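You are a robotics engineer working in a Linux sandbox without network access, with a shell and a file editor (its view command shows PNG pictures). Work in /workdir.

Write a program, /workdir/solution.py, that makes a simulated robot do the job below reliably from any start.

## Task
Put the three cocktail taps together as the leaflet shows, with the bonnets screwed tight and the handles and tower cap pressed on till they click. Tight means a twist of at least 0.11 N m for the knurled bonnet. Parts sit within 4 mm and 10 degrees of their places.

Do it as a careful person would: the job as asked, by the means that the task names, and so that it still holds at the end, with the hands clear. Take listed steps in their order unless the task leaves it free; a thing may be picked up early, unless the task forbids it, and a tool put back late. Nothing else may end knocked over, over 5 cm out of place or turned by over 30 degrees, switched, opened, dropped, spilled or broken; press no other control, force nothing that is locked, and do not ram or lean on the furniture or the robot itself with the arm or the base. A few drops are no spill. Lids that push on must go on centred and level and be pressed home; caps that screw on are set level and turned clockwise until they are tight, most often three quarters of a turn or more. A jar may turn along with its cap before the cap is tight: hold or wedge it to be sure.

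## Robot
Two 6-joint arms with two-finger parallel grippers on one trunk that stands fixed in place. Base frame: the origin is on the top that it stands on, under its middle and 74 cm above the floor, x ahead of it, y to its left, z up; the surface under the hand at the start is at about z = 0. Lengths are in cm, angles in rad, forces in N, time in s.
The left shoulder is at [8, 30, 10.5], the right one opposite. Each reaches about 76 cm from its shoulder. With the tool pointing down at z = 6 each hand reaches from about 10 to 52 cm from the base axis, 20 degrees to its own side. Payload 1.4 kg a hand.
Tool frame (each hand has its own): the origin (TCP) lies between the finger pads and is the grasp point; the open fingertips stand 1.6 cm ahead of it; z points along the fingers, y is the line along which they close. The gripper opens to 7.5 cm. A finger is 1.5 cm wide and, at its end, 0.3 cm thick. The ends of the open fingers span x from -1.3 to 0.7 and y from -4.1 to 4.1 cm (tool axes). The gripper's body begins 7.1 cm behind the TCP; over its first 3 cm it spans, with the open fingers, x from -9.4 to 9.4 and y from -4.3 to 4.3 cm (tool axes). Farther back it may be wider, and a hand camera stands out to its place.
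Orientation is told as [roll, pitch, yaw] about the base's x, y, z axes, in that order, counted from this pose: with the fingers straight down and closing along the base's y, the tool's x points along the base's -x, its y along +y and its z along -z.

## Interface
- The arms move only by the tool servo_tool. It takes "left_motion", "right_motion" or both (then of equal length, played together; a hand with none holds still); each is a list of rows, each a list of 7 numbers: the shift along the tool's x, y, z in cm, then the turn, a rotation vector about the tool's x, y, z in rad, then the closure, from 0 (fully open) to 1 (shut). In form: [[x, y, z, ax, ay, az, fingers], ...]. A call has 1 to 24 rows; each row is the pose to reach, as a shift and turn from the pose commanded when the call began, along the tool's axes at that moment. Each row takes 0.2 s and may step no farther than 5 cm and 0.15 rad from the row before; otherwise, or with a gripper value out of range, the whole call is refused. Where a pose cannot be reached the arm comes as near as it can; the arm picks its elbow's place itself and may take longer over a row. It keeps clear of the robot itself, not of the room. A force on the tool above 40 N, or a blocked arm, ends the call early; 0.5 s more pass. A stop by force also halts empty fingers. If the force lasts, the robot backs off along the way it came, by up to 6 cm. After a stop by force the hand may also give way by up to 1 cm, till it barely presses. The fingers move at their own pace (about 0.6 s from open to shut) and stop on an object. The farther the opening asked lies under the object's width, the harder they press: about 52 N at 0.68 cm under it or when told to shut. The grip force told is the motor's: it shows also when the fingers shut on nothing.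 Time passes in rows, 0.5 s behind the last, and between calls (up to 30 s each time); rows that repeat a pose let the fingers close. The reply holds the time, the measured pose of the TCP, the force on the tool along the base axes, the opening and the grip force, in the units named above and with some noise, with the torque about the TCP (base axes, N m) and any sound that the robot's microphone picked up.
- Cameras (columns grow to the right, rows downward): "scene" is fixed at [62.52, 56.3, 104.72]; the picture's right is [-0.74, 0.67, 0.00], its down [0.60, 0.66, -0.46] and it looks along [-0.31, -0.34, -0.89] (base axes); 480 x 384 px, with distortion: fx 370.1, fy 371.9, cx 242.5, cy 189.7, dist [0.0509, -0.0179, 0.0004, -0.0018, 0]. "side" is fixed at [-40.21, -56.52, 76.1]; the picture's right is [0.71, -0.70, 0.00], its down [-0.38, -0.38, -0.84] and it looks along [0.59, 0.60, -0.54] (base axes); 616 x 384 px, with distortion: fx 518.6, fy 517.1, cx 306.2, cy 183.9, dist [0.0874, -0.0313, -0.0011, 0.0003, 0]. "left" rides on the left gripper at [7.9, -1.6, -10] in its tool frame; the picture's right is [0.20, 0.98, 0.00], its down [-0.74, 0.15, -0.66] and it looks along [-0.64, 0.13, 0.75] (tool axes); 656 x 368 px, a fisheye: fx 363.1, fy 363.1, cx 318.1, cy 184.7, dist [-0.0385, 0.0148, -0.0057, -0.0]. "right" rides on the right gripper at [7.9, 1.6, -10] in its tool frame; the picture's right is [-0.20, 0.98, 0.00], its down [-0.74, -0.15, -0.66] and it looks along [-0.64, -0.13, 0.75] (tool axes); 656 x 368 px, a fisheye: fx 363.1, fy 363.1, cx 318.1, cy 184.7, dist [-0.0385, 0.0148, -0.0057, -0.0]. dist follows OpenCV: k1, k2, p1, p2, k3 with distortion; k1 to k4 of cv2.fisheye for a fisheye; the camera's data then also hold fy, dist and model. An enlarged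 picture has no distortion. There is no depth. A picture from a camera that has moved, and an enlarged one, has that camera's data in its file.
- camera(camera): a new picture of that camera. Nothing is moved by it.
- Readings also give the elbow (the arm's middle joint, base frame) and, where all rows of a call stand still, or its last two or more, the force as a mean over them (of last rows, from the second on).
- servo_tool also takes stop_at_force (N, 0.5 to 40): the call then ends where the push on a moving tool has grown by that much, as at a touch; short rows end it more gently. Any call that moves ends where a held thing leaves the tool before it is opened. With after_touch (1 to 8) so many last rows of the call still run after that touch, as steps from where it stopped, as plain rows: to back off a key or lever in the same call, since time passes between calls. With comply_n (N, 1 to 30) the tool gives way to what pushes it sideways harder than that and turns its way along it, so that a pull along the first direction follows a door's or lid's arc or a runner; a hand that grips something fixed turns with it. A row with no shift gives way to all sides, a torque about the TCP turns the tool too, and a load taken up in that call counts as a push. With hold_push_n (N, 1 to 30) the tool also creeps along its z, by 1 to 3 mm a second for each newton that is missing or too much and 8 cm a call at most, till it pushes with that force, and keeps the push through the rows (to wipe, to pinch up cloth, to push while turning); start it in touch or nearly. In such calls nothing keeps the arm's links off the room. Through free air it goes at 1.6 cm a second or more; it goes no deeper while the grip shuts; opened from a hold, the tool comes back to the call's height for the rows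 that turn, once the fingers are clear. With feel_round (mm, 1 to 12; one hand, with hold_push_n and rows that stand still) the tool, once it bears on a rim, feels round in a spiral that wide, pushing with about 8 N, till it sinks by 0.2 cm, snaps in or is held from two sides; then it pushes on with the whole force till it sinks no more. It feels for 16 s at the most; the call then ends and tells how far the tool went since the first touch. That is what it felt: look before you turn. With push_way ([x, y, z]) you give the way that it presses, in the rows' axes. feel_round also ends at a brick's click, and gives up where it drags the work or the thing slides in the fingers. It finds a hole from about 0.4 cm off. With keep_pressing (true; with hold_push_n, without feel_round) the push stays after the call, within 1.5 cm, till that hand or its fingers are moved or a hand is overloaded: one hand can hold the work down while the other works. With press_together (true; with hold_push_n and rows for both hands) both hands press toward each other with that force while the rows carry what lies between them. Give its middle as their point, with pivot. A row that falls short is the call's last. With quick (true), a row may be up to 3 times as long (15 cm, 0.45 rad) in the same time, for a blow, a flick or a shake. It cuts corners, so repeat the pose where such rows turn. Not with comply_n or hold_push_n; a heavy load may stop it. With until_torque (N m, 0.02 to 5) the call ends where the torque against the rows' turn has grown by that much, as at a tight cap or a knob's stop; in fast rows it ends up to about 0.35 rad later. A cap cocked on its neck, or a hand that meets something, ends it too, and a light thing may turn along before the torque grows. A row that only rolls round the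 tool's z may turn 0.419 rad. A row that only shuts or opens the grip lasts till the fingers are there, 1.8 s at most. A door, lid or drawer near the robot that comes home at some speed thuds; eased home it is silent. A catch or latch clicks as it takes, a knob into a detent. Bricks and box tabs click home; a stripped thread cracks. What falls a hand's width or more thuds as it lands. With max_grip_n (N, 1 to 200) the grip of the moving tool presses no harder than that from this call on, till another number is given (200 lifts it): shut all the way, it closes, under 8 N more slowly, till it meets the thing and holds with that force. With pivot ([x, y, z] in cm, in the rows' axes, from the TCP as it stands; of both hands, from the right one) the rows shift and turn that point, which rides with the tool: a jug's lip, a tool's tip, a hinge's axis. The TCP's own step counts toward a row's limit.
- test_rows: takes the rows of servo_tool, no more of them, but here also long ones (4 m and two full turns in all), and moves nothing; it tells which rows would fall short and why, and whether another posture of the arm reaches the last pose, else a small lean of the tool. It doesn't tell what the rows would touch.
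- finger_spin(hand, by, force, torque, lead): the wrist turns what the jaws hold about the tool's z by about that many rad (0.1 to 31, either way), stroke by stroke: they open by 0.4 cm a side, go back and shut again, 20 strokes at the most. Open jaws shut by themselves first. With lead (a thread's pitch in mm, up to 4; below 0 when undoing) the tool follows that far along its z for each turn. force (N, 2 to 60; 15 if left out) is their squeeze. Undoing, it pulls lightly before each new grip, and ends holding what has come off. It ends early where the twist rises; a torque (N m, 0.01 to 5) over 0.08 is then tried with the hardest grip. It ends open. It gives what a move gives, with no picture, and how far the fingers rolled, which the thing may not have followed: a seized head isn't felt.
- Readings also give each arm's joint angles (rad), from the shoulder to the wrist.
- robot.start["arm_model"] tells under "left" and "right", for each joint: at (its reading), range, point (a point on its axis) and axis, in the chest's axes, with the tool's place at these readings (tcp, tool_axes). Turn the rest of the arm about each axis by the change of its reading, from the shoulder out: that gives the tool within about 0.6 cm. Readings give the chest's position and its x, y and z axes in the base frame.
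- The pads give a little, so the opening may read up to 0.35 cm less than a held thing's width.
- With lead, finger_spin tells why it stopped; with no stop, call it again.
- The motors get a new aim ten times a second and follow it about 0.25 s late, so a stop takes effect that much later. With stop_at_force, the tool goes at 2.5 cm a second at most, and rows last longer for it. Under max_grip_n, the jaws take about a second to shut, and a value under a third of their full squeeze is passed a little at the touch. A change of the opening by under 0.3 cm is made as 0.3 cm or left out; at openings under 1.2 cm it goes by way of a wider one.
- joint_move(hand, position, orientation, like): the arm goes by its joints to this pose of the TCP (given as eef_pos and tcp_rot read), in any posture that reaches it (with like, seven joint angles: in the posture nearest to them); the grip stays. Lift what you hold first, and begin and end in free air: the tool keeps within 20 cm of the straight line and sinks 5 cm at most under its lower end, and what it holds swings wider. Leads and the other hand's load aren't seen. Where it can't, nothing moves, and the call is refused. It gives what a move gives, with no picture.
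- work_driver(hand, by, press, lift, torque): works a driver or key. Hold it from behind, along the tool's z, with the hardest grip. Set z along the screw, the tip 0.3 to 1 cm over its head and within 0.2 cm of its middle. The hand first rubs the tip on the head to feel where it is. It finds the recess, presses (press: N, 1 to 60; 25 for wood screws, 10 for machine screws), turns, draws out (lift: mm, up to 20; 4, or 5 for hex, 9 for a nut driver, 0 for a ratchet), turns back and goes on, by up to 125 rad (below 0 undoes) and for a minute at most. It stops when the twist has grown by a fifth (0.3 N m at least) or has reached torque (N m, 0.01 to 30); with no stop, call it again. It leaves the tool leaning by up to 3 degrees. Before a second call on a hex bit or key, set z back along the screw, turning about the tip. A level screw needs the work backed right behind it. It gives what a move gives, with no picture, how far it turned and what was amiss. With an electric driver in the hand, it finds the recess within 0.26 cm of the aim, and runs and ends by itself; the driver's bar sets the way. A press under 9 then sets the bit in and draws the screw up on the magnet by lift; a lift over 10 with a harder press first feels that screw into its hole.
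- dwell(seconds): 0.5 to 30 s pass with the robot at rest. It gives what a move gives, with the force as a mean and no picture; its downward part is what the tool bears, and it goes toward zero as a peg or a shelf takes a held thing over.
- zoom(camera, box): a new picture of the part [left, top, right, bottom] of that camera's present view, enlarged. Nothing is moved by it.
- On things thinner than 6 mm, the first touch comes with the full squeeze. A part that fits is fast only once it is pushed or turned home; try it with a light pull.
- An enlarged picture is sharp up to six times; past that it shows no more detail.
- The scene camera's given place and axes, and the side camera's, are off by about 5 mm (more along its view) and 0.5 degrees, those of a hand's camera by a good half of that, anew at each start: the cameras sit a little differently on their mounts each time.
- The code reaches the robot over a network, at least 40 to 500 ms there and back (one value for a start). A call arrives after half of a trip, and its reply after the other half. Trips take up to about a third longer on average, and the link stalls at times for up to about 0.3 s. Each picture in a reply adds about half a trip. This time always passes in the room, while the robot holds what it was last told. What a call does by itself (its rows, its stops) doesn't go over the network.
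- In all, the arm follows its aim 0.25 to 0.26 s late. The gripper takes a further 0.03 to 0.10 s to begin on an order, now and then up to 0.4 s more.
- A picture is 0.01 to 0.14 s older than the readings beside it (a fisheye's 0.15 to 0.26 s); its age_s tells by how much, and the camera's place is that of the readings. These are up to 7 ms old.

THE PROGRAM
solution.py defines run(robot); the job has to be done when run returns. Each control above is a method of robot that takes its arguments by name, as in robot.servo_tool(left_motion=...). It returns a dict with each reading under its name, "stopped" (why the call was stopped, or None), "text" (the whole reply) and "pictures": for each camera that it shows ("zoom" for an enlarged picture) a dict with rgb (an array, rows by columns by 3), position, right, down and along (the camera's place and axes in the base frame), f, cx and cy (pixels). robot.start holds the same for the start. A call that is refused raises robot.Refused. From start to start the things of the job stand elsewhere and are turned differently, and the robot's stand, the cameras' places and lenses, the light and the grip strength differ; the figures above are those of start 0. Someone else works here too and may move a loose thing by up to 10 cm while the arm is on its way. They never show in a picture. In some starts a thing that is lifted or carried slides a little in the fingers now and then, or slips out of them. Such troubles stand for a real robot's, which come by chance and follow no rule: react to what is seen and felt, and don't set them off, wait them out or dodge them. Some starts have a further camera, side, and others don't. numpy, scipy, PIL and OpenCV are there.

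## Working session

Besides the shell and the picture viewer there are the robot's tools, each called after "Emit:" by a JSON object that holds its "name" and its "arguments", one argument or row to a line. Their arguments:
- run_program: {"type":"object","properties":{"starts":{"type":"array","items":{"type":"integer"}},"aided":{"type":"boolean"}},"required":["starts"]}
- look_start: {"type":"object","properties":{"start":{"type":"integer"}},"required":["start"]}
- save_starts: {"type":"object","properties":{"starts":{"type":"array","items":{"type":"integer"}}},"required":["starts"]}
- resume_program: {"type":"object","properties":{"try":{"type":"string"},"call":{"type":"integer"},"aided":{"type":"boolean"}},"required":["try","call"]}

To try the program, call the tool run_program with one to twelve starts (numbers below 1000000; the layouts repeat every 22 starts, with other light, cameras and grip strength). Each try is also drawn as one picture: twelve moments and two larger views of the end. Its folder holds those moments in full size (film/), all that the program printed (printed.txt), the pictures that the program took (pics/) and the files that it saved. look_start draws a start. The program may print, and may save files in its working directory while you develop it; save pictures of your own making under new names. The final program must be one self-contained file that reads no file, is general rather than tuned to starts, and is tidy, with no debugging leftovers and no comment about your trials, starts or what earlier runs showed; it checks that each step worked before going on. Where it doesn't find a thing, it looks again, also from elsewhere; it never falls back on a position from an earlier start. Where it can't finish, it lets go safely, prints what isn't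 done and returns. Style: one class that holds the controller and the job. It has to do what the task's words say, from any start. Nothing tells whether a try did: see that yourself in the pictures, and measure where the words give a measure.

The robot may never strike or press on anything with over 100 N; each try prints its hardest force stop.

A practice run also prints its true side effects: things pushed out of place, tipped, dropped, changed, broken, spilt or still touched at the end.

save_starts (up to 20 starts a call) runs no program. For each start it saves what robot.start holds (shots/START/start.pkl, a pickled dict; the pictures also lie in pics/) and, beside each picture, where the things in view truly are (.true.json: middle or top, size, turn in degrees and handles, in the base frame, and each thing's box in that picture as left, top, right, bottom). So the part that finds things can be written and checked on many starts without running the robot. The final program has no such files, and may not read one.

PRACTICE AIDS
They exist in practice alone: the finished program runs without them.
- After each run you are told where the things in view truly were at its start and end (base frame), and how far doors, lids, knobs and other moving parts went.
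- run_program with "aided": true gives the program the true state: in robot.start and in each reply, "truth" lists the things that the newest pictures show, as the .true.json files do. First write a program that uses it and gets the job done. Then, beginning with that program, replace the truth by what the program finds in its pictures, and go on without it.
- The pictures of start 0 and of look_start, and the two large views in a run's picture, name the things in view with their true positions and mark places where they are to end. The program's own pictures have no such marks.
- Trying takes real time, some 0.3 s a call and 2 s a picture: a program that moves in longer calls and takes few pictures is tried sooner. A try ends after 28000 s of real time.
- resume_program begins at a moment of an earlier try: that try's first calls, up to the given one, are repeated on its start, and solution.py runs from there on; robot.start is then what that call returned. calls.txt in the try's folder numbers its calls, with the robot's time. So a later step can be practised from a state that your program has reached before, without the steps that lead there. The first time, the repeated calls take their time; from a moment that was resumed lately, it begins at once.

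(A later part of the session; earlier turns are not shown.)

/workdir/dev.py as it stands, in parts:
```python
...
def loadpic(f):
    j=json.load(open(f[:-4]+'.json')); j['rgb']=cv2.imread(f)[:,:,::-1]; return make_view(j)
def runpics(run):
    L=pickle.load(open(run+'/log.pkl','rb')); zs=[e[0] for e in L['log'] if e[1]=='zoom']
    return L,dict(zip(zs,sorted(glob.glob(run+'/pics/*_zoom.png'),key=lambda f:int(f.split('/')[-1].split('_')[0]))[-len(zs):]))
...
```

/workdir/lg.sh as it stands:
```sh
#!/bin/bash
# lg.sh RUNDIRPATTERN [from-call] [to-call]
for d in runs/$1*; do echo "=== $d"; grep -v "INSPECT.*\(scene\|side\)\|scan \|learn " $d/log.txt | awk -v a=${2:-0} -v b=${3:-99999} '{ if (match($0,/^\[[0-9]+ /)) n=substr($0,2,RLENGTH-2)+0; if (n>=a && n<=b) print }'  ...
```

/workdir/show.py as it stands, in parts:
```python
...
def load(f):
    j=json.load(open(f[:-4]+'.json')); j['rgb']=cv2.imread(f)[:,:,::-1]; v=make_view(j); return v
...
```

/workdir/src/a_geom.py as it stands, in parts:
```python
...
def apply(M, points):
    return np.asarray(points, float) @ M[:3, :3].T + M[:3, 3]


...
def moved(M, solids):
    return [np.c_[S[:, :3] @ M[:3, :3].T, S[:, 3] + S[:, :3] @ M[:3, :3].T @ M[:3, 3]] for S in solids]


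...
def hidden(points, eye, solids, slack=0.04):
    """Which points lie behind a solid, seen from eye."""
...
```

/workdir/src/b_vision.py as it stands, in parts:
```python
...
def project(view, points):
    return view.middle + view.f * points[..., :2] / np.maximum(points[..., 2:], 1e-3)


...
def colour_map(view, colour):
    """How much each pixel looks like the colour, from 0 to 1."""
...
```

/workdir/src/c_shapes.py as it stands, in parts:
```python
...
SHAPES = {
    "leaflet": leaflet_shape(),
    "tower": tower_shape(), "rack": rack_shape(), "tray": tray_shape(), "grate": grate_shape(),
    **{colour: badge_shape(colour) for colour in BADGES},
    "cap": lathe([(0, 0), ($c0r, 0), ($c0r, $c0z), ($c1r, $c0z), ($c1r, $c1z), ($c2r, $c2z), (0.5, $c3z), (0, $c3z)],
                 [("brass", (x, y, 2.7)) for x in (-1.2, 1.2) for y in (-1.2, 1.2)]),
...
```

```bash
cd /workdir && W=170 ./lg.sh 037_start79 150 200 | head -50; W=170 ./lg.sh 037_start76 415 600 | grep -v "SCAN\|checkpoint" | head -90
```

```text
=== runs/037_start79
[152 276s] approach off mm [0.4 -1. -0.7] deg [-0.2 0.1 -0.4] F [0.9, 2.6, 0.4] T [0.03, 0.02, -0.02] w 0.0 43.3
[156 283s] nudged [-0.87 -0.01 -0.06] 0.0
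[159 290s] sight_place match 0.83 321 moved mm [1.9 -0. -0.5] deg [-0.1 0.3 -0. ]
[160 290s] sight_long match 0.86 201 moved mm [0.5 -1.3 1.3] deg [-0. 0.5 -0.5]
[160 290s] SEEN tray True [-12.23 0.06 0.6 ] up [0.01 -0. ] yaw 179.93 true [27.2, 0.5, 1.7] [0.6, 2.8] -90.0 0
[160 290s] checkpoint done tray 292
[160 290s] STEP grate [-12.1 0. 1. ]
[160 290s] fetch grate left tilt 40.0 w 1.05 [-0. -1. -0.]
[164 302s] INSPECT grate left sure match 0.83 paint 0.61 share 0.66 n 684 at [-2.73 26.43 0.04] 176.36 tilt 0.27
[167 308s] approach off mm [0.4 0.5 -0.8] deg [-0.1 -0.3 -0.1] F [-1.4, -0.3, 0.6] T [-0.04, 0.0, -0.01] w 3.29 0.0
[168 310s] SETBACK the fingers closed on 0.0 cm, not on 1.1 cm true [37.0, 29.4, 1.6] [0.0, 3.2] -94.0 0
[168 310s] checkpoint setback 306
[173 320s] INSPECT grate left sure match 0.72 paint 0.68 share 0.98 n 1355 at [-2.51 26.65 0.03] 176.45 tilt 0.4
[173 320s] fetch grate left tilt 30.0 w 1.05 [-0. -1. -0.]
[176 326s] INSPECT grate left sure match 0.83 paint 0.46 share 0.73 n 776 at [-2.57 28.1 0.01] 176.42 tilt 0.36
[179 333s] approach off mm [9.2 3. 7.6] deg [1. -2.4 -0.3] F [-5.9, -0.8, 21.4] T [0.33, 0.09, 0.07] w 3.19 0.2
[180 335s] SETBACK the fingers closed on 0.0 cm, not on 1.1 cm true [38.5, 29.7, 1.6] [0.0, 3.2] -95.0 0
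[180 335s] checkpoint setback 327
[185 344s] INSPECT grate left sure match 0.78 paint 0.65 share 1.0 n 1465 at [-2.31 28.24 0.07] 178.8 tilt 0.5
[185 344s] fetch grate left tilt 40.0 w 1.05 [0. 1. 0.]
[188 351s] INSPECT grate left sure match 0.85 paint 0.54 share 0.81 n 765 at [-2.32 29.44 0.1 ] 178.87 tilt 0.25
[194 362s] approach off mm [-0.3 -0.6 -0.4] deg [0.1 -0.1 -0. ] F [-0.8, 2.0, -1.3] T [0.01, 0.0, -0.04] w 3.29 0.1
[196 365s] lifted off mm [0. 0. 0.] deg [0. 0. 0.] F [-0.1, -0.9, -2.0] T [-0.08, -0.03, 0.0] w 1.02 60.2
[196 365s] carry grate 78 142 top 7.82 tilt 2.29 cpu 6.5
[199 379s] sight_place match 0.79 197 moved mm [1. 0.9 -1.2] deg [-0.1 -0.6 0.3]
=== runs/037_start76
[415 906s] stroke 13 (np.int64(1), True) [-0.02, 0.05, 0.38] true [29.3, -1.7, 19.7] [18.6, 20.8] -24.0 0
[419 912s] sight_place match 0.66 282 moved mm [-0. 0.2 -0.1] deg [0.1 0. 0. ]
[420 912s] sight_on_tower match 0.65 215 moved mm [0.5 2.2 -0.6] deg [1.5 -0.2 0. ]
[420 912s] SEEN bonnet True [-9.98 8.05 18.54] [1.5 -0.2 0. ] tilt 1.47 true [29.3, -1.7, 19.7] [18.6, 20.8] -24.0 0
[420 912s] STEP handle [-10.03 7.8 20.9 ]
[420 912s] fetch handle right tilt 35.0 w 2.36 [0. 0. 0.]
[423 920s] INSPECT handle right sure match 0.78 paint 0.0 share 0.91 n 214 at [7.51 -33.69 1.3 ] -17.65 tilt 0.15
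[426 927s] approach off mm [0.6 0.4 0. ] deg [-0.1 0.2 0.2] F [0.6, 0.6, 1.2] T [0.02, 0.02, 0.0] w 4.62 0.1
[428 931s] lifted off mm [0. 0. 0.] deg [0. 0. -0.] F [1.8, 0.5, -1.2] T [0.01, -0.05, 0.03] w 2.29 52.4
[428 931s] carry handle 67 85 top 27.33 tilt 9.45 cpu 1.3
[429 934s] > {} ['heard: thud', 'stopped in row 6 (right hand): the held thing left the tool; the commanded pose is now the measured one']
[429 934s] SETBACK the handle slipped out of the fingers true [46.7, -36.0, 5.5] [1.4, 9.6] -88.0 0
[435 944s] INSPECT handle right no match 0.33 paint 0.0 share 0.5 n 122 at [9.34 -17.11 0.88] -176.71 tilt 87.41
[436 944s] INSPECT handle right no match 0.16 paint 0.0 share 0.84 n 196 at [-0.35 -17.33 2.19] -0.95 tilt 86.94
[437 944s] INSPECT handle right no match 0.43 paint 0.0 share 0.99 n 174 at [4.1 -12.99 1.28] 177.63 tilt 84.49
[440 954s] INSPECT handle right no match 0.44 paint 0.0 share 1.02 n 139 at [-17.51 -21.5 0.08] 0.04 tilt 3.2
[441 954s] INSPECT handle right no match 0.56 paint 0.0 share 0.49 n 142 at [-10.19 -40.15 1.15] 176.24 tilt 90.75
[442 954s] INSPECT handle right no match 0.51 paint 0.0 share 0.56 n 167 at [-9.9 -35.78 1.12] 176.21 tilt 90.74
[445 964s] INSPECT handle right no match 0.55 paint 0.0 share 0.61 n 195 at [9.13 -38.51 1.6 ] 92.6 tilt 96.47
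[446 964s] INSPECT handle right no match 0.4 paint 0.0 share 0.96 n 176 at [9.08 -25.94 1.44] 0.02 tilt 2.45
[447 964s] INSPECT handle right no match 0.31 paint 0.0 share 1.0 n 270 at [8.99 -28.86 2.12] -88.02 tilt 84.9
[450 974s] INSPECT handle right no match 0.38 paint 0.0 share 0.94 n 189 at [-1.25 -14.12 1.4 ] -177.45 tilt 85.49
[451 974s] INSPECT handle right no match 0.39 paint 0.0 share 0.91 n 185 at [-1.2 -14.19 0.96] -177.73 tilt 83.55
[468 1012s] INSPECT handle right no match 0.48 paint 0.0 share 1.0 n 211 at [-17.31 -7.46 3.67] 4.31 tilt 89.66
[472 1021s] INSPECT handle right no match 0.47 paint 0.0 share 0.48 n 122 at [9.34 -28.28 1.88] -93.72 tilt 84.46
[473 1021s] INSPECT handle right no match 0.43 paint 0.0 share 1.0 n 152 at [4.21 -12.83 1.45] 176.48 tilt 85.23
[474 1021s] INSPECT handle right no match 0.49 paint 0.0 share 0.4 n 93 at [9.87 -31.03 2.36] 168.53 tilt 85.15
[478 1034s] INSPECT handle right no match 0.53 paint 0.0 share 0.65 n 64 at [-16.8 -10.75 3.48] -7.95 tilt 87.33
[479 1034s] INSPECT handle right no match 0.53 paint 0.0 share 0.59 n 61 at [-15.87 -8.52 3.58] -1.99 tilt 89.48
[480 1034s] INSPECT handle right no match 0.52 paint 0.0 share 0.61 n 62 at [-15.48 -6.83 3.23] -8.23 tilt 85.81
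[483 1043s] INSPECT handle right no match 0.31 paint 0.0 share 0.6 n 106 at [2.77 -37.3 0.92] 92.13 tilt 86.44
[484 1043s] INSPECT handle right no match 0.33 paint 0.0 share 1.0 n 197 at [2.07 -36.52 2.14] 1.5 tilt 87.01
[485 1043s] INSPECT handle right no match 0.46 paint 0.0 share 0.77 n 186 at [12.07 -35.94 1.2 ] -178.58 tilt 91.27
[489 1059s] INSPECT handle left no match 0.28 paint 0.0 share 0.63 n 157 at [13.5 17.81 0.94] 80.78 tilt 85.59
[490 1059s] INSPECT handle left no match 0.22 paint 0.0 share 1.0 n 263 at [14.36 23.45 0.52] -92.25 tilt 88.39
[491 1059s] INSPECT handle left no match 0.23 paint 0.0 share 0.63 n 159 at [14.32 19.39 0.95] 92.41 tilt 86.28
[494 1070s] INSPECT handle left no match 0.47 paint 0.0 share 0.98 n 267 at [-16.54 11.07 3.31] -5.07 tilt 86.37
[495 1070s] INSPECT handle left no match 0.54 paint 0.0 share 0.53 n 145 at [-16.17 -6.52 2.94] -1.76 tilt 80.02
[496 1070s] INSPECT handle left no match 0.55 paint 0.0 share 1.0 n 281 at [-9.21 11.07 3.28] -174.73 tilt 86.51
[500 1085s] INSPECT handle right no match 0.49 paint 0.0 share 0.33 n 77 at [-14.63 -42.73 0.89] 1.98 tilt 86.62
[501 1085s] INSPECT handle right no match 0.52 paint 0.0 share 0.24 n 60 at [-29.3 -31.71 0.82] 61.24 tilt 86.67
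[502 1085s] INSPECT handle right no match 0.16 paint 0.0 share 0.72 n 103 at [0.96 -44.61 0.9 ] 9.52 tilt 86.81
[506 1099s] INSPECT handle left no match 0.6 paint 0.0 share 0.22 n 35 at [-6.92 7.54 1.39] 178.26 tilt 85.34
[507 1099s] INSPECT handle left no match 0.61 paint 0.0 share 0.48 n 82 at [-6.91 10.4 1.49] 178.43 tilt 83.89
[508 1099s] INSPECT handle left no match 0.42 paint 0.0 share 0.35 n 85 at [-7.52 32.5 0.88] 146.73 tilt 86.5
[512 1114s] INSPECT handle right no match 0.52 paint 0.0 share 0.99 n 192 at [-8.15 -11.16 3.33] 179.78 tilt 88.4
[513 1114s] INSPECT handle right no match 0.52 paint 0.0 share 0.98 n 181 at [-15.69 -11.75 3.63] 0.62 tilt 86.75
[514 1114s] INSPECT handle right no match 0.49 paint 0.0 share 1.0 n 159 at [-7.87 -8.71 3.15] 177.96 tilt 85.96
[517 1124s] INSPECT handle right no match 0.53 paint 0.0 share 0.65 n 200 at [9.17 -38.5 1.38] 92.69 tilt 94.45
[518 1124s] INSPECT handle right no match 0.29 paint 0.0 share 0.86 n 223 at [9.11 -28.82 2.63] -85.95 tilt 88.34
[519 1124s] INSPECT handle right no match 0.22 paint 0.0 share 0.64 n 159 at [4.34 -40. 0.92] -138.83 tilt 86.24
[522 1134s] INSPECT handle right no match 0.41 paint 0.0 share 0.72 n 168 at [10.44 -4.77 -0.09] -0.01 tilt 3.85
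[523 1134s] INSPECT handle right no match 0.49 paint 0.0 share 0.66 n 83 at [-8.16 -12.44 3.42] -179.14 tilt 85.71
[524 1134s] INSPECT handle right no match 0.32 paint 0.0 share 0.55 n 130 at [7.56 -16.77 2.51] -112.01 tilt 88.08
[528 1147s] INSPECT handle left no match 0.6 paint 0.0 share 0.36 n 104 at [-15.48 13.89 0.49] -89.91 tilt 82.96
[529 1147s] INSPECT handle left no match 0.6 paint 0.0 share 0.45 n 108 at [-15.84 11.4 1.44] -6.11 tilt 85.62
[530 1147s] INSPECT handle left no match 0.49 paint 0.0 share 1.0 n 219 at [-16.34 7.46 3.61] -2.97 tilt 89.16
[534 1163s] INSPECT handle right no match 0.27 paint 0.0 share 1.0 n 239 at [8.53 -29.56 2.71] -88.06 tilt 91.7
[535 1163s] INSPECT handle right no match 0.29 paint 0.0 share 1.0 n 259 at [1.64 -36.76 2.09] 1.9 tilt 82.0
[536 1163s] INSPECT handle right no match 0.3 paint 0.0 share 0.85 n 241 at [3.62 -34.06 2.82] -179.06 tilt 86.34
[539 1172s] INSPECT handle right no match 0.19 paint 0.0 share 1.0 n 273 at [-38.53 -36.54 0.94] -166.45 tilt 87.31
[540 1172s] INSPECT handle right no match 0.26 paint 0.0 share 1.0 n 230 at [-37.98 -30.29 -0.02] 2.75 tilt 82.14
[541 1172s] INSPECT handle right no match 0.16 paint 0.0 share 1.0 n 272 at [-36.33 -36.05 0.89] -166.42 tilt 91.4
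[545 1186s] INSPECT handle left no match 0.41 paint 0.0 share 0.34 n 79 at [-17.68 47.18 0.89] 154.95 tilt 86.71
[546 1186s] INSPECT handle left no match 0.36 paint 0.0 share 0.36 n 91 at [4.91 50.92 1.02] 69.77 tilt 86.9
[547 1186s] INSPECT handle left no match 0.21 paint 0.0 share 0.64 n 154 at [-16.78 55.51 0.84] 106.46 tilt 85.47
[564 1223s] INSPECT handle right no match 0.52 paint 0.0 share 1.0 n 191 at [-17.54 -2.77 4.36] -1.07 tilt 91.13
[576 1244s] INSPECT handle right no match 0.49 paint 0.0 share 1.0 n 210 at [-17.01 6.62 3.24] 1.43 tilt 85.87
[580 1252s] INSPECT handle right no match 0.5 paint 0.0 share 0.67 n 137 at [-16.77 11.8 1.09] -91.52 tilt 83.63
[584 1259s] INSPECT handle right no match 0.46 paint 0.0 share 1.0 n 198 at [-8.95 0.04 3.21] -176.1 tilt 87.26
[588 1271s] INSPECT handle right sure match 0.58 paint 0.0 share 0.21 n 43 at [-15.54 12.49 1.19] -87.42 tilt 83.86
[588 1271s] SETBACK no arm can carry the handle to its place true [46.4, -29.0, 5.5] [1.4, 9.6] -88.0 0
[588 1271s] SETBACK no arm can carry the handle to its place true [46.4, -29.0, 5.5] [1.4, 9.6] -88.0 0
[588 1271s] SETBACK no arm can carry the handle to its place true [46.4, -29.0, 5.5] [1.4, 9.6] -88.0 0
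[588 1271s] SETBACK no arm can carry the handle to its place true [46.4, -29.0, 5.5] [1.4, 9.6] -88.0 0
[588 1271s] SETBACK no arm can carry the handle to its place true [46.4, -29.0, 5.5] [1.4, 9.6] -88.0 0
[588 1271s] SETBACK no arm can carry the handle to its place true [46.4, -29.0, 5.5] [1.4, 9.6] -88.0 0
[588 1271s] SETBACK no arm can carry the handle to its place true [46.4, -29.0, 5.5] [1.4, 9.6] -88.0 0
[588 1271s] SETBACK no arm can carry the handle to its place true [46.4, -29.0, 5.5] [1.4, 9.6] -88.0 0
[588 1271s] SETBACK no arm can carry the handle to its place true [46.4, -29.0, 5.5] [1.4, 9.6] -88.0 0
[588 1271s] SETBACK no arm can carry the handle to its place true [46.4, -29.0, 5.5] [1.4, 9.6] -88.0 0
[588 1271s] SETBACK no arm can carry the handle to its place true [46.4, -29.0, 5.5] [1.4, 9.6] -88.0 0
[588 1271s] SETBACK the handle could not be mounted true [46.4, -29.0, 5.5] [1.4, 9.6] -88.0 0
```

```bash
cd /workdir && grep "INSPECT grate" runs/037_start79/log.txt | grep sure | sed 's/  */ /g' | cut -c1-140; python3 show.py r037_start79 c2 w620 164 173 176 188; python3 - <<'E'
import pickle,numpy as np
L=pickle.load(open('/workdir/runs/037_start79/log.pkl','rb')); print(np.linalg.inv(L['stand']).round(3))
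E
```

```text
[17 6s] INSPECT grate side sure match 0.81 paint 1.0 share 0.96 n 687 at [-3.87 24.12 0.67] 174.34 tilt 1.33
[66 90s] INSPECT grate left sure match 0.76 paint 0.76 share 0.94 n 1104 at [-2.57 26.35 -0.05] 176.54 tilt 0.41
[164 302s] INSPECT grate left sure match 0.83 paint 0.61 share 0.66 n 684 at [-2.73 26.43 0.04] 176.36 tilt 0.27
[173 320s] INSPECT grate left sure match 0.72 paint 0.68 share 0.98 n 1355 at [-2.51 26.65 0.03] 176.45 tilt 0.4
[176 326s] INSPECT grate left sure match 0.83 paint 0.46 share 0.73 n 776 at [-2.57 28.1 0.01] 176.42 tilt 0.36
[185 344s] INSPECT grate left sure match 0.78 paint 0.65 share 1.0 n 1465 at [-2.31 28.24 0.07] 178.8 tilt 0.5
[188 351s] INSPECT grate left sure match 0.85 paint 0.54 share 0.81 n 765 at [-2.32 29.44 0.1 ] 178.87 tilt 0.25
[[ 1.0000e+00  2.0000e-03  0.0000e+00  3.9234e+01]
 [-2.0000e-03  1.0000e+00  0.0000e+00  1.1180e+00]
 [ 0.0000e+00  0.0000e+00  1.0000e+00  0.0000e+00]
 [ 0.0000e+00  0.0000e+00  0.0000e+00  1.0000e+00]]
```

View /workdir/view/a.png

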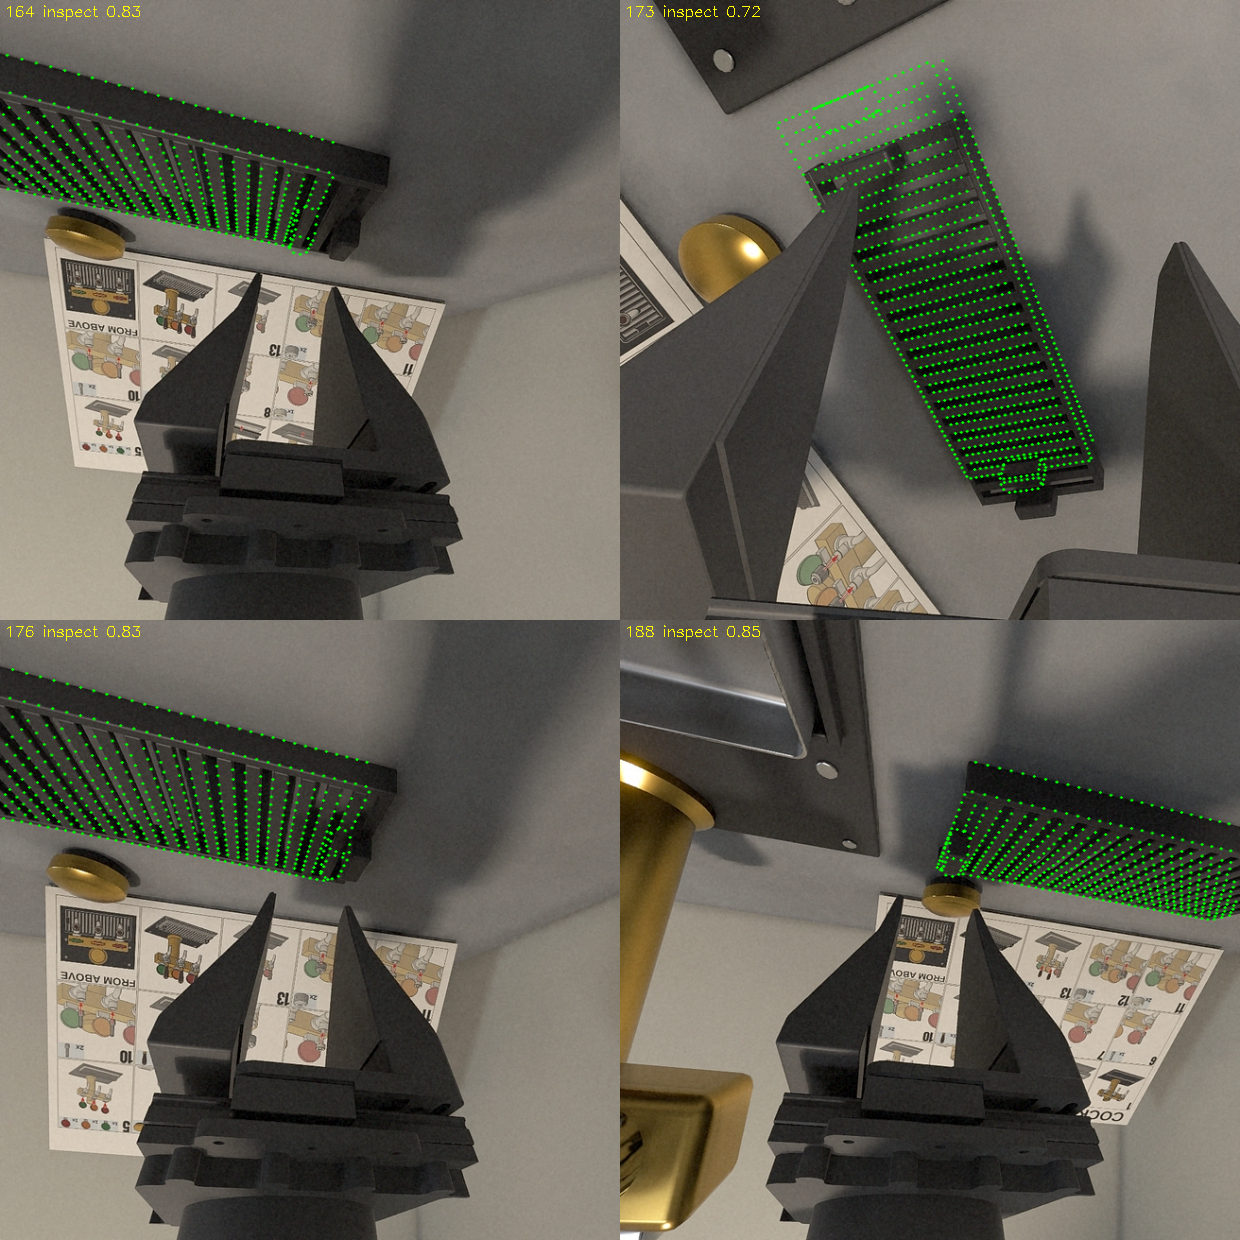

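```bash
cd /workdir && grep -H -B2 "left the tool" runs/0[2-9]*/log.txt | grep -v "^--" | sed 's/  */ /g; s/log.txt//; s/; the commanded.*//; s/runs.//' | cut -c1-150 | head -40; cat st4.py | head -40
```

```text
030_start1/-[67 99s] lifted off mm [0. 0. 0.] deg [-0. 0. -0.] F [-0.3, -1.1, -2.4] T [-0.01, -0.11, 0.01] w 0.27 59.2
030_start1/-[67 99s] detour left 70 140 62 9.0
030_start1/:[68 110s] > {} ['head pan, tilt: [0.134, 0.981]', 'stopped in row 7 (left hand): the held thing left the tool
030_start1/- File "solution.py", line 883, in swing
030_start1/- raise Setback("the %s arm stopped on its way: %s" % (arm.name, stop))
030_start1/:<run_path>.Setback: the left arm stopped on its way: stopped in row 7 (left hand): the held thing left the tool
030_start2/-[171 345s] approach off mm [-0.3 0.4 -1. ] deg [-0.1 -0.1 -0. ] F [-0.4, -0.9, 1.0] T [0.05, 0.02, -0.03] w 7.48 0.1
030_start2/-[173 349s] lifted off mm [0. 0. 0.] deg [ 0. 0. -0.] F [0.9, -0.8, -2.1] T [0.0, -0.04, -0.01] w 5.25 56.9
030_start2/:[174 351s] > {} ['stopped in row 5 (left hand): the held thing left the tool
030_start2/- File "solution.py", line 883, in swing
030_start2/- raise Setback("the %s arm stopped on its way: %s" % (arm.name, stop))
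030_start2/:<run_path>.Setback: the left arm stopped on its way: stopped in row 5 (left hand): the held thing left the tool
031_start4/-[89 178s] lifted off mm [0. 0. 0.] deg [-0. -0. -0.] F [-0.3, -0.9, -3.6] T [0.14, -0.07, 0.03] w 0.26 53.4
031_start4/-[89 178s] detour left 70 129 57 9.1
031_start4/:[90 193s] > {} ['stopped in row 23 (left hand): the held thing left the tool
032_start5/-[229 516s] low off mm [ 8.4 -1.2 15.1] deg [-1.2 -3.6 0.7] F [-0.6, -0.4, 6.5] T [0.1, 0.02, 0.05] w 4.35 38.2
032_start5/-[229 516s] true [35.3, 18.4, 23.1] [19.6, 26.7] -96.0 14
032_start5/:[230 522s] > {} ['heard: thud', 'stopped in row 24 (left hand): the held thing left the tool
036_start67/-[193 500s] INSPECT cap left sure match 0.81 paint 0.5 share 1.0 n 271 at [9.83 8.85 0.05] -30.0 tilt 0.4
036_start67/-[199 510s] approach off mm [ 1.2 -0.2 -0. ] deg [ 0.1 -0.1 0.1] F [1.3, 0.5, -1.1] T [0.0, -0.01, 0.01] w 7.47 0.1
036_start67/:[201 514s] > {'stop_at_force': 22} ['stopped in row 7 (left hand): the held thing left the tool
036_start67/-[686 1526s] lifted off mm [0. 0. 0.] deg [ 0. -0. -0.] F [1.5, -3.2, -0.3] T [-0.02, -0.02, -0.03] w 1.69 22.8
036_start67/-[686 1526s] carry bush 29 32 top 24.04 tilt 1.65 cpu 0.9
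036_start67/:[687 1530s] > {} ['heard: thud', 'stopped in row 6 (left hand): the held thing left the tool
036_start67/-[772 1736s] INSPECT bush right sure match 0.6 paint 0.42 share 0.97 n 190 at [-13.86 -14.69 1.4 ] -45.47 tilt 82.17
036_start67/-[775 1742s] approach off mm [ 0.4 -0.5 0. ] deg [-0.2 -0.2 -0. ] F [-0.4, -1.5, 0.4] T [-0.01, 0.04, 0.02] w 4.07 0.1
036_start67/:[776 1745s] > {'max_grip_n': 25} ['stopped in row 1 (right hand): the held thing left the tool
037_start76/-[428 931s] lifted off mm [0. 0. 0.] deg [ 0. 0. -0.] F [1.8, 0.5, -1.2] T [0.01, -0.05, 0.03] w 2.29 52.4
037_start76/-[428 931s] carry handle 67 85 top 27.33 tilt 9.45 cpu 1.3
037_start76/:[429 934s] > {} ['heard: thud', 'stopped in row 6 (right hand): the held thing left the tool
from study3 import *
import copy
rng=np.random.default_rng(int(sys.argv[1]))
want=sys.argv[3].split(',')
d=world(sys.argv[2])
for step in STEPS:
    for kind,goal in step:
        m=d.next_move(kind,goal)
        if m.value<-9: continue
        t=m.thing; p0=t.pose.copy()
        if kind in want:
          want.remove(kind)
          for rest in RESTS[kind]:
            for n in range(6):
              for _ in range(100):
                u=rng.uniform(-.1,1.1); p=p0[:3,3]*(1-u)+goal[:3,3]*u+rng.normal(size=3)*5; p[2]=0
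                t.pose=shift(*p)@turn(2,rng.uniform(0,6.28))@rest; t.lost=True; t.fell=True
                f=d.floors(apply(t.pose,HULLS[kind]),t)
                if np.isfinite(f).all() and np.ptp(f)<.1:
                    t.pose=shift(z=f[0])@t.pose; t.lost=False
                    if distance(apply(t.pose,HULLS[kind])+.1*Z,d.solids([t])).min()>0: break
              t.tumbled=True; d.piece=t; out=[]; P=t.pose.copy(); t0=time.time()
              for hop in range(4):
                m=d.next_move(kind,goal)
                if m.value<-9:
                    holds=PARTS[kind].holds+PARTS[kind].rescue
                    out.append('NONE take %.1f'%max(d.grips(a,t,t.pose,holds)[0].max() for a in d.arms)); break
                out.append(name(m)); t.pose=m.place
                if m.final: break
              print(kind,'up %.1f'%P[2,2],P[:3,3].round(0),round(heading(P)/DEG),out,round(time.time()-t0),flush=True); d.piece=None
        t.pose=goal; t.done=t.placed=True; t.lost=t.fell=False
```

```bash
cd /workdir && python3 show.py r037_start76 c3 w420 423 434 439 444 449 471
```

```text
(no output)
```

View /workdir/view/a.png

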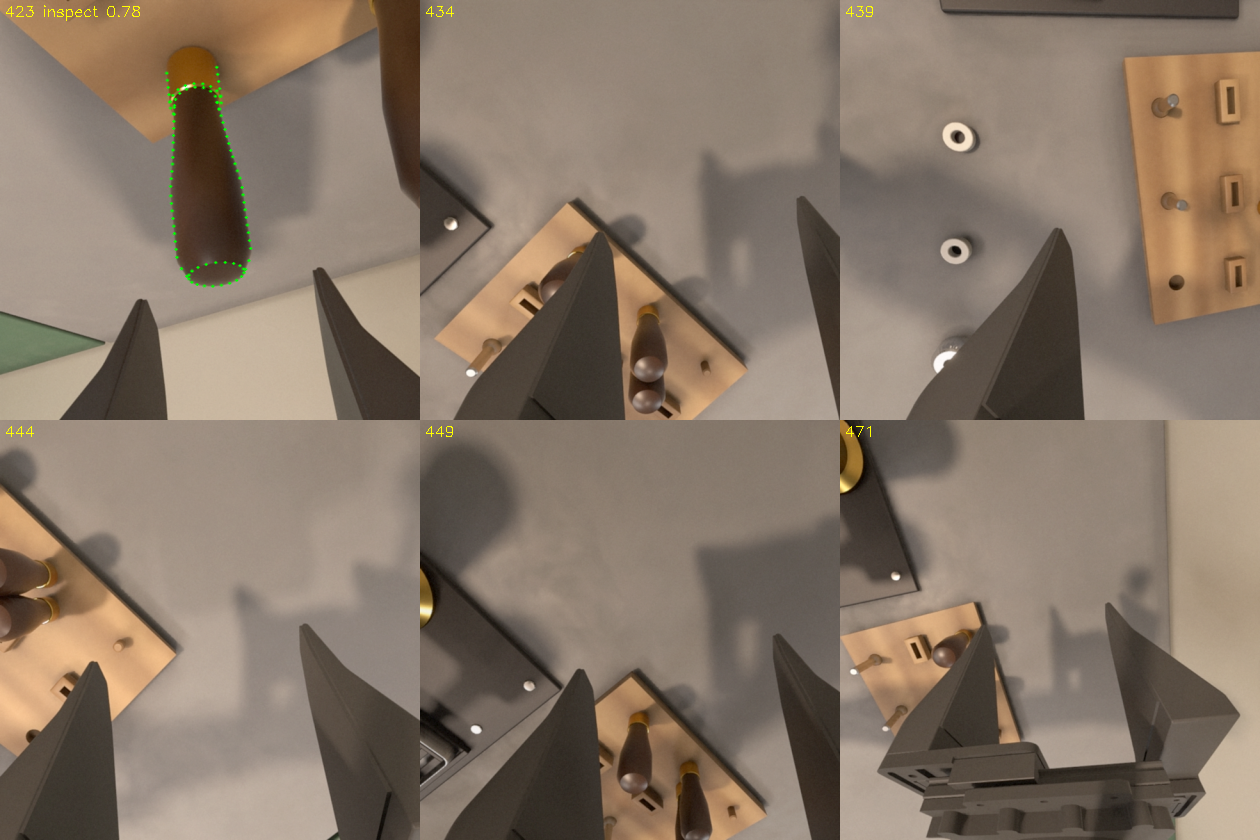

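```bash
cd /workdir && python3 show.py r037_start76 c2 w640 x 446 484 519 535
```

```text
(no output)
```

View /workdir/view/a.png

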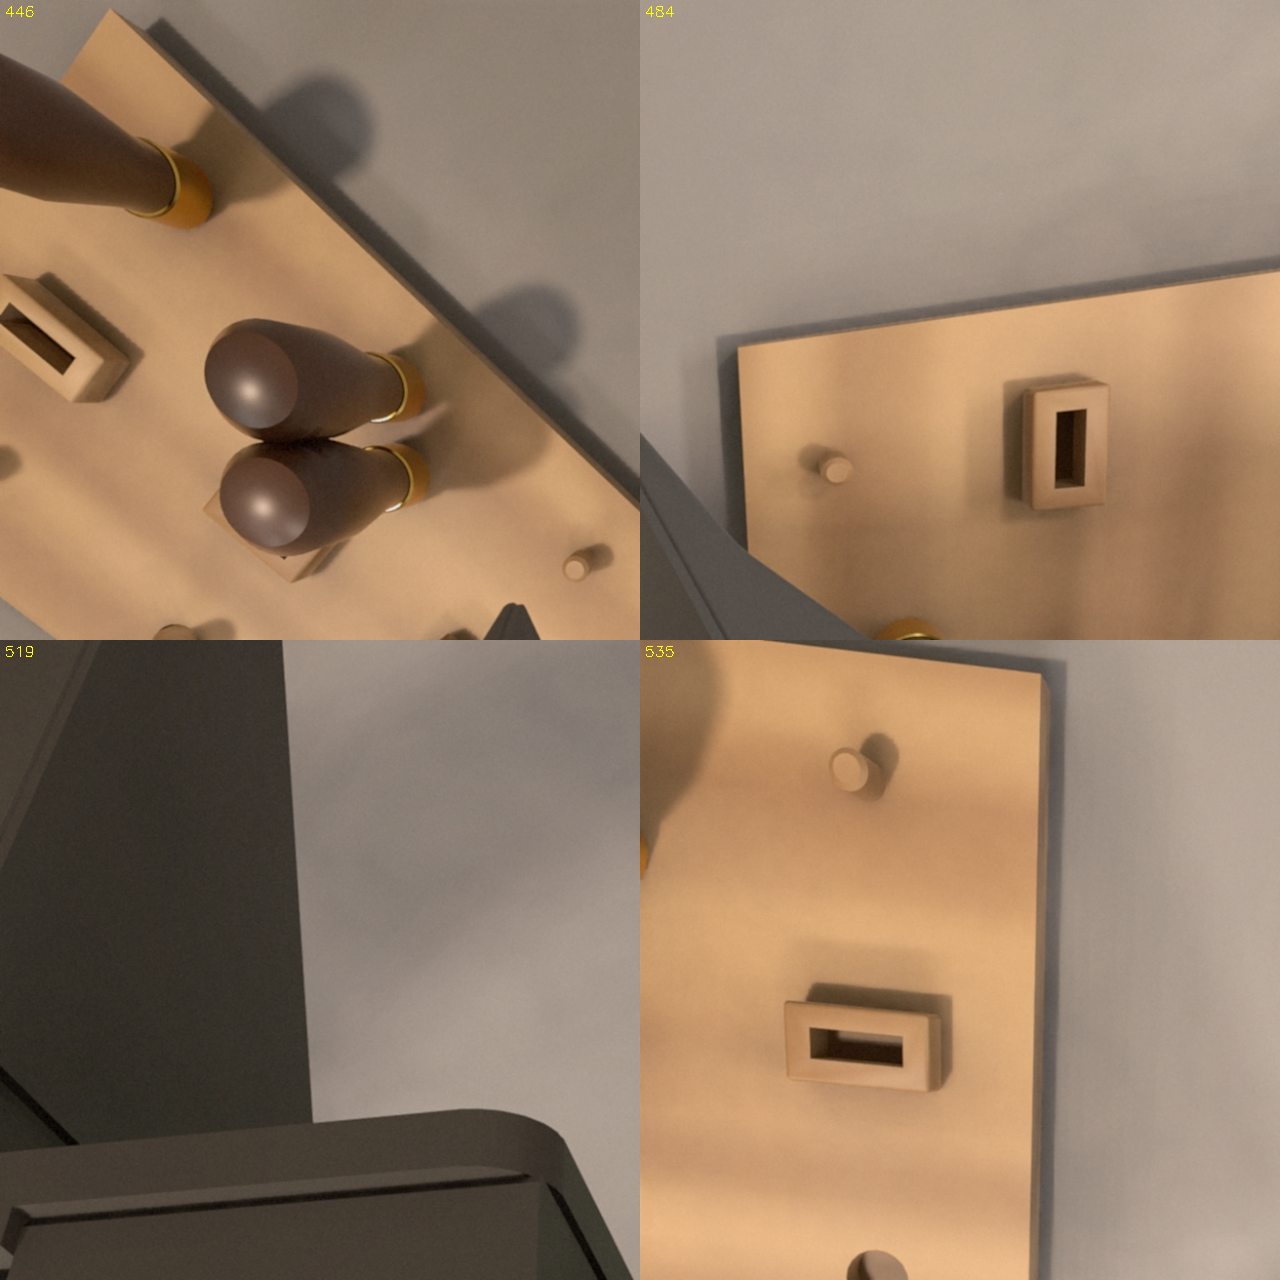

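```bash
cd /workdir && python3 -c "
import json;p=json.load(open('params.json'));print({k:round(p[k],2) for k in p if k[0] in 'lhun' or k.startswith(('tab','d','c0','c1','c2','c3','gs'))})" && cat > col.py <<'E'
from dev import *
def kind_of(s):
    for k in ('handle','lever','bush','bonnet','cap'):
        t=SHAPES[k]
        if len(s.cones)==len(t.cones) and len(s.solids)==len(t.solids) and abs(s.cones[0][2]-t.cones[0][2])<.02 and abs(s.cones[-1][1][2]-t.cones[-1][1][2])<.05: return k
R={'handle':[(r,z) for r,z in ((.8,2.5),(.95,4),(1.1,5.5),(1.1,7))],'lever':[(.3,1.5),(.33,2.2),(.33,3),(.25,4)],'bush':[(.9,.3),(.9,.6)],'bonnet':[(1.4,.5),(1.4,1.4)],'cap':[(2.7,1.3),(2,2.3)]}
out={k:[] for k in R}
for run in sorted(glob.glob('runs/03[0-7]*')):
    try: L,P=runpics(run)
    except Exception: continue
    for F in L['fits']:
        k=F['s'].cones and not F['s'].lines and kind_of(F['s'])
        if not k or F['who']!='inspect' or F['match']<.62 or F['count']<150 or F['n'] not in P or F['M'][2,2]<.98: continue
        v=loadpic(P[F['n']]); v.pose=F['C']; colour_map(v,'dark'); N=inv(v.pose)@F['M']; eye=inv(N)[:3,3]; a0=np.arctan2(eye[1],eye[0])
        pts=np.array([(r*np.cos(a0+a),r*np.sin(a0+a),z) for r,z in R[k] for a in (-.7,0,.7)]); pts=pts[~hidden(pts,eye,moved(inv(F['M']),F['screens']),.1)]
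        if len(pts)<3: continue
        uv=project(v,apply(N,pts)).astype(int).clip(0,v.size-1)
        out[k].append([np.median(m[uv[:,1],uv[:,0]]) for m in v.maps['hues']]+[np.median(v.rgb[uv[:,1],uv[:,0]].mean(1))])
for k,v in out.items(): print(k,len(v)); print(np.percentile(v,(0,10,50,90,100),axis=0).T.round(2))
E
OMP_NUM_THREADS=1 python3 col.py
```

```text
{'hw': 0.27, 'hl': 0.92, 'dr': 2.48, 'dt': 0.31, 'dz': 4.02, 'tabw': 0.88, 'tabt': 0.2, 'tabb': 0.8, 'tabz': 0, 'holdz': 2.7, 'c0r': 2.19, 'c0z': 0.85, 'c1r': 2.67, 'c1z': 1.96, 'c2r': 1.77, 'c2z': 2.59, 'c3z': 2.9, 'l0r': 0.55, 'l1r': 0.65, 'l1z': 0.1, 'l2z': 1.19, 'l2r': 0.4, 'l3z': 1.55, 'l4z': 4.48, 'l3r': 0.28, 'ur': 0.94, 'uz': 0.96, 'ur2': 0.9, 'uz0': 1.0, 'uh': 0.49, 'nr': 1.43, 'nz': 1.71, 'nr2': 1.09, 'nz0': 0.05, 'nh': 0.46, 'h0r': 0.89, 'h0z': 1.53, 'h1r': 0.74, 'h2r': 1.0, 'h2z': 3.8, 'h3r': 1.18, 'h3z': 4.92, 'h4r': 1.18, 'h4z': 7.39, 'h5r': 0.88, 'uH': 1.0, 'gs': 10.57, 'h5z': 7.97, 'ur3': 0.94}
handle 20
[[ 0.05  0.16  0.3   0.34  0.36]
 [ 0.03  0.1   0.16  0.17  0.17]
 [ 0.27  0.28  0.32  0.35  0.53]
 [15.12 16.99 22.98 25.69 51.61]]
lever 14
[[-0.16 -0.1   0.06  0.13  0.14]
 [-0.06 -0.04  0.03  0.06  0.06]
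 [ 0.78  0.86  0.93  1.01  1.04]
 [59.43 61.48 67.47 77.11 82.75]]
bush 31
[[ -0.05  -0.02   0.02   0.05   0.07]
 [ -0.02  -0.02   0.     0.01   0.02]
 [  0.69   0.79   0.92   1.16   1.57]
 [ 51.64  60.3   70.45 120.08 209.74]]
bonnet 33
[[-0.04 -0.02 -0.01  0.01  0.02]
 [-0.02 -0.01 -0.    0.01  0.01]
 [ 0.69  0.79  0.91  1.19  1.24]
 [44.07 53.33 79.33 93.23 98.6 ]]
cap 14
[[ 0.29  0.31  0.49  0.52  0.52]
 [ 0.08  0.09  0.11  0.12  0.13]
 [ 0.68  0.69  0.72  0.8   0.84]
 [31.47 36.7  55.41 71.89 75.03]]
```

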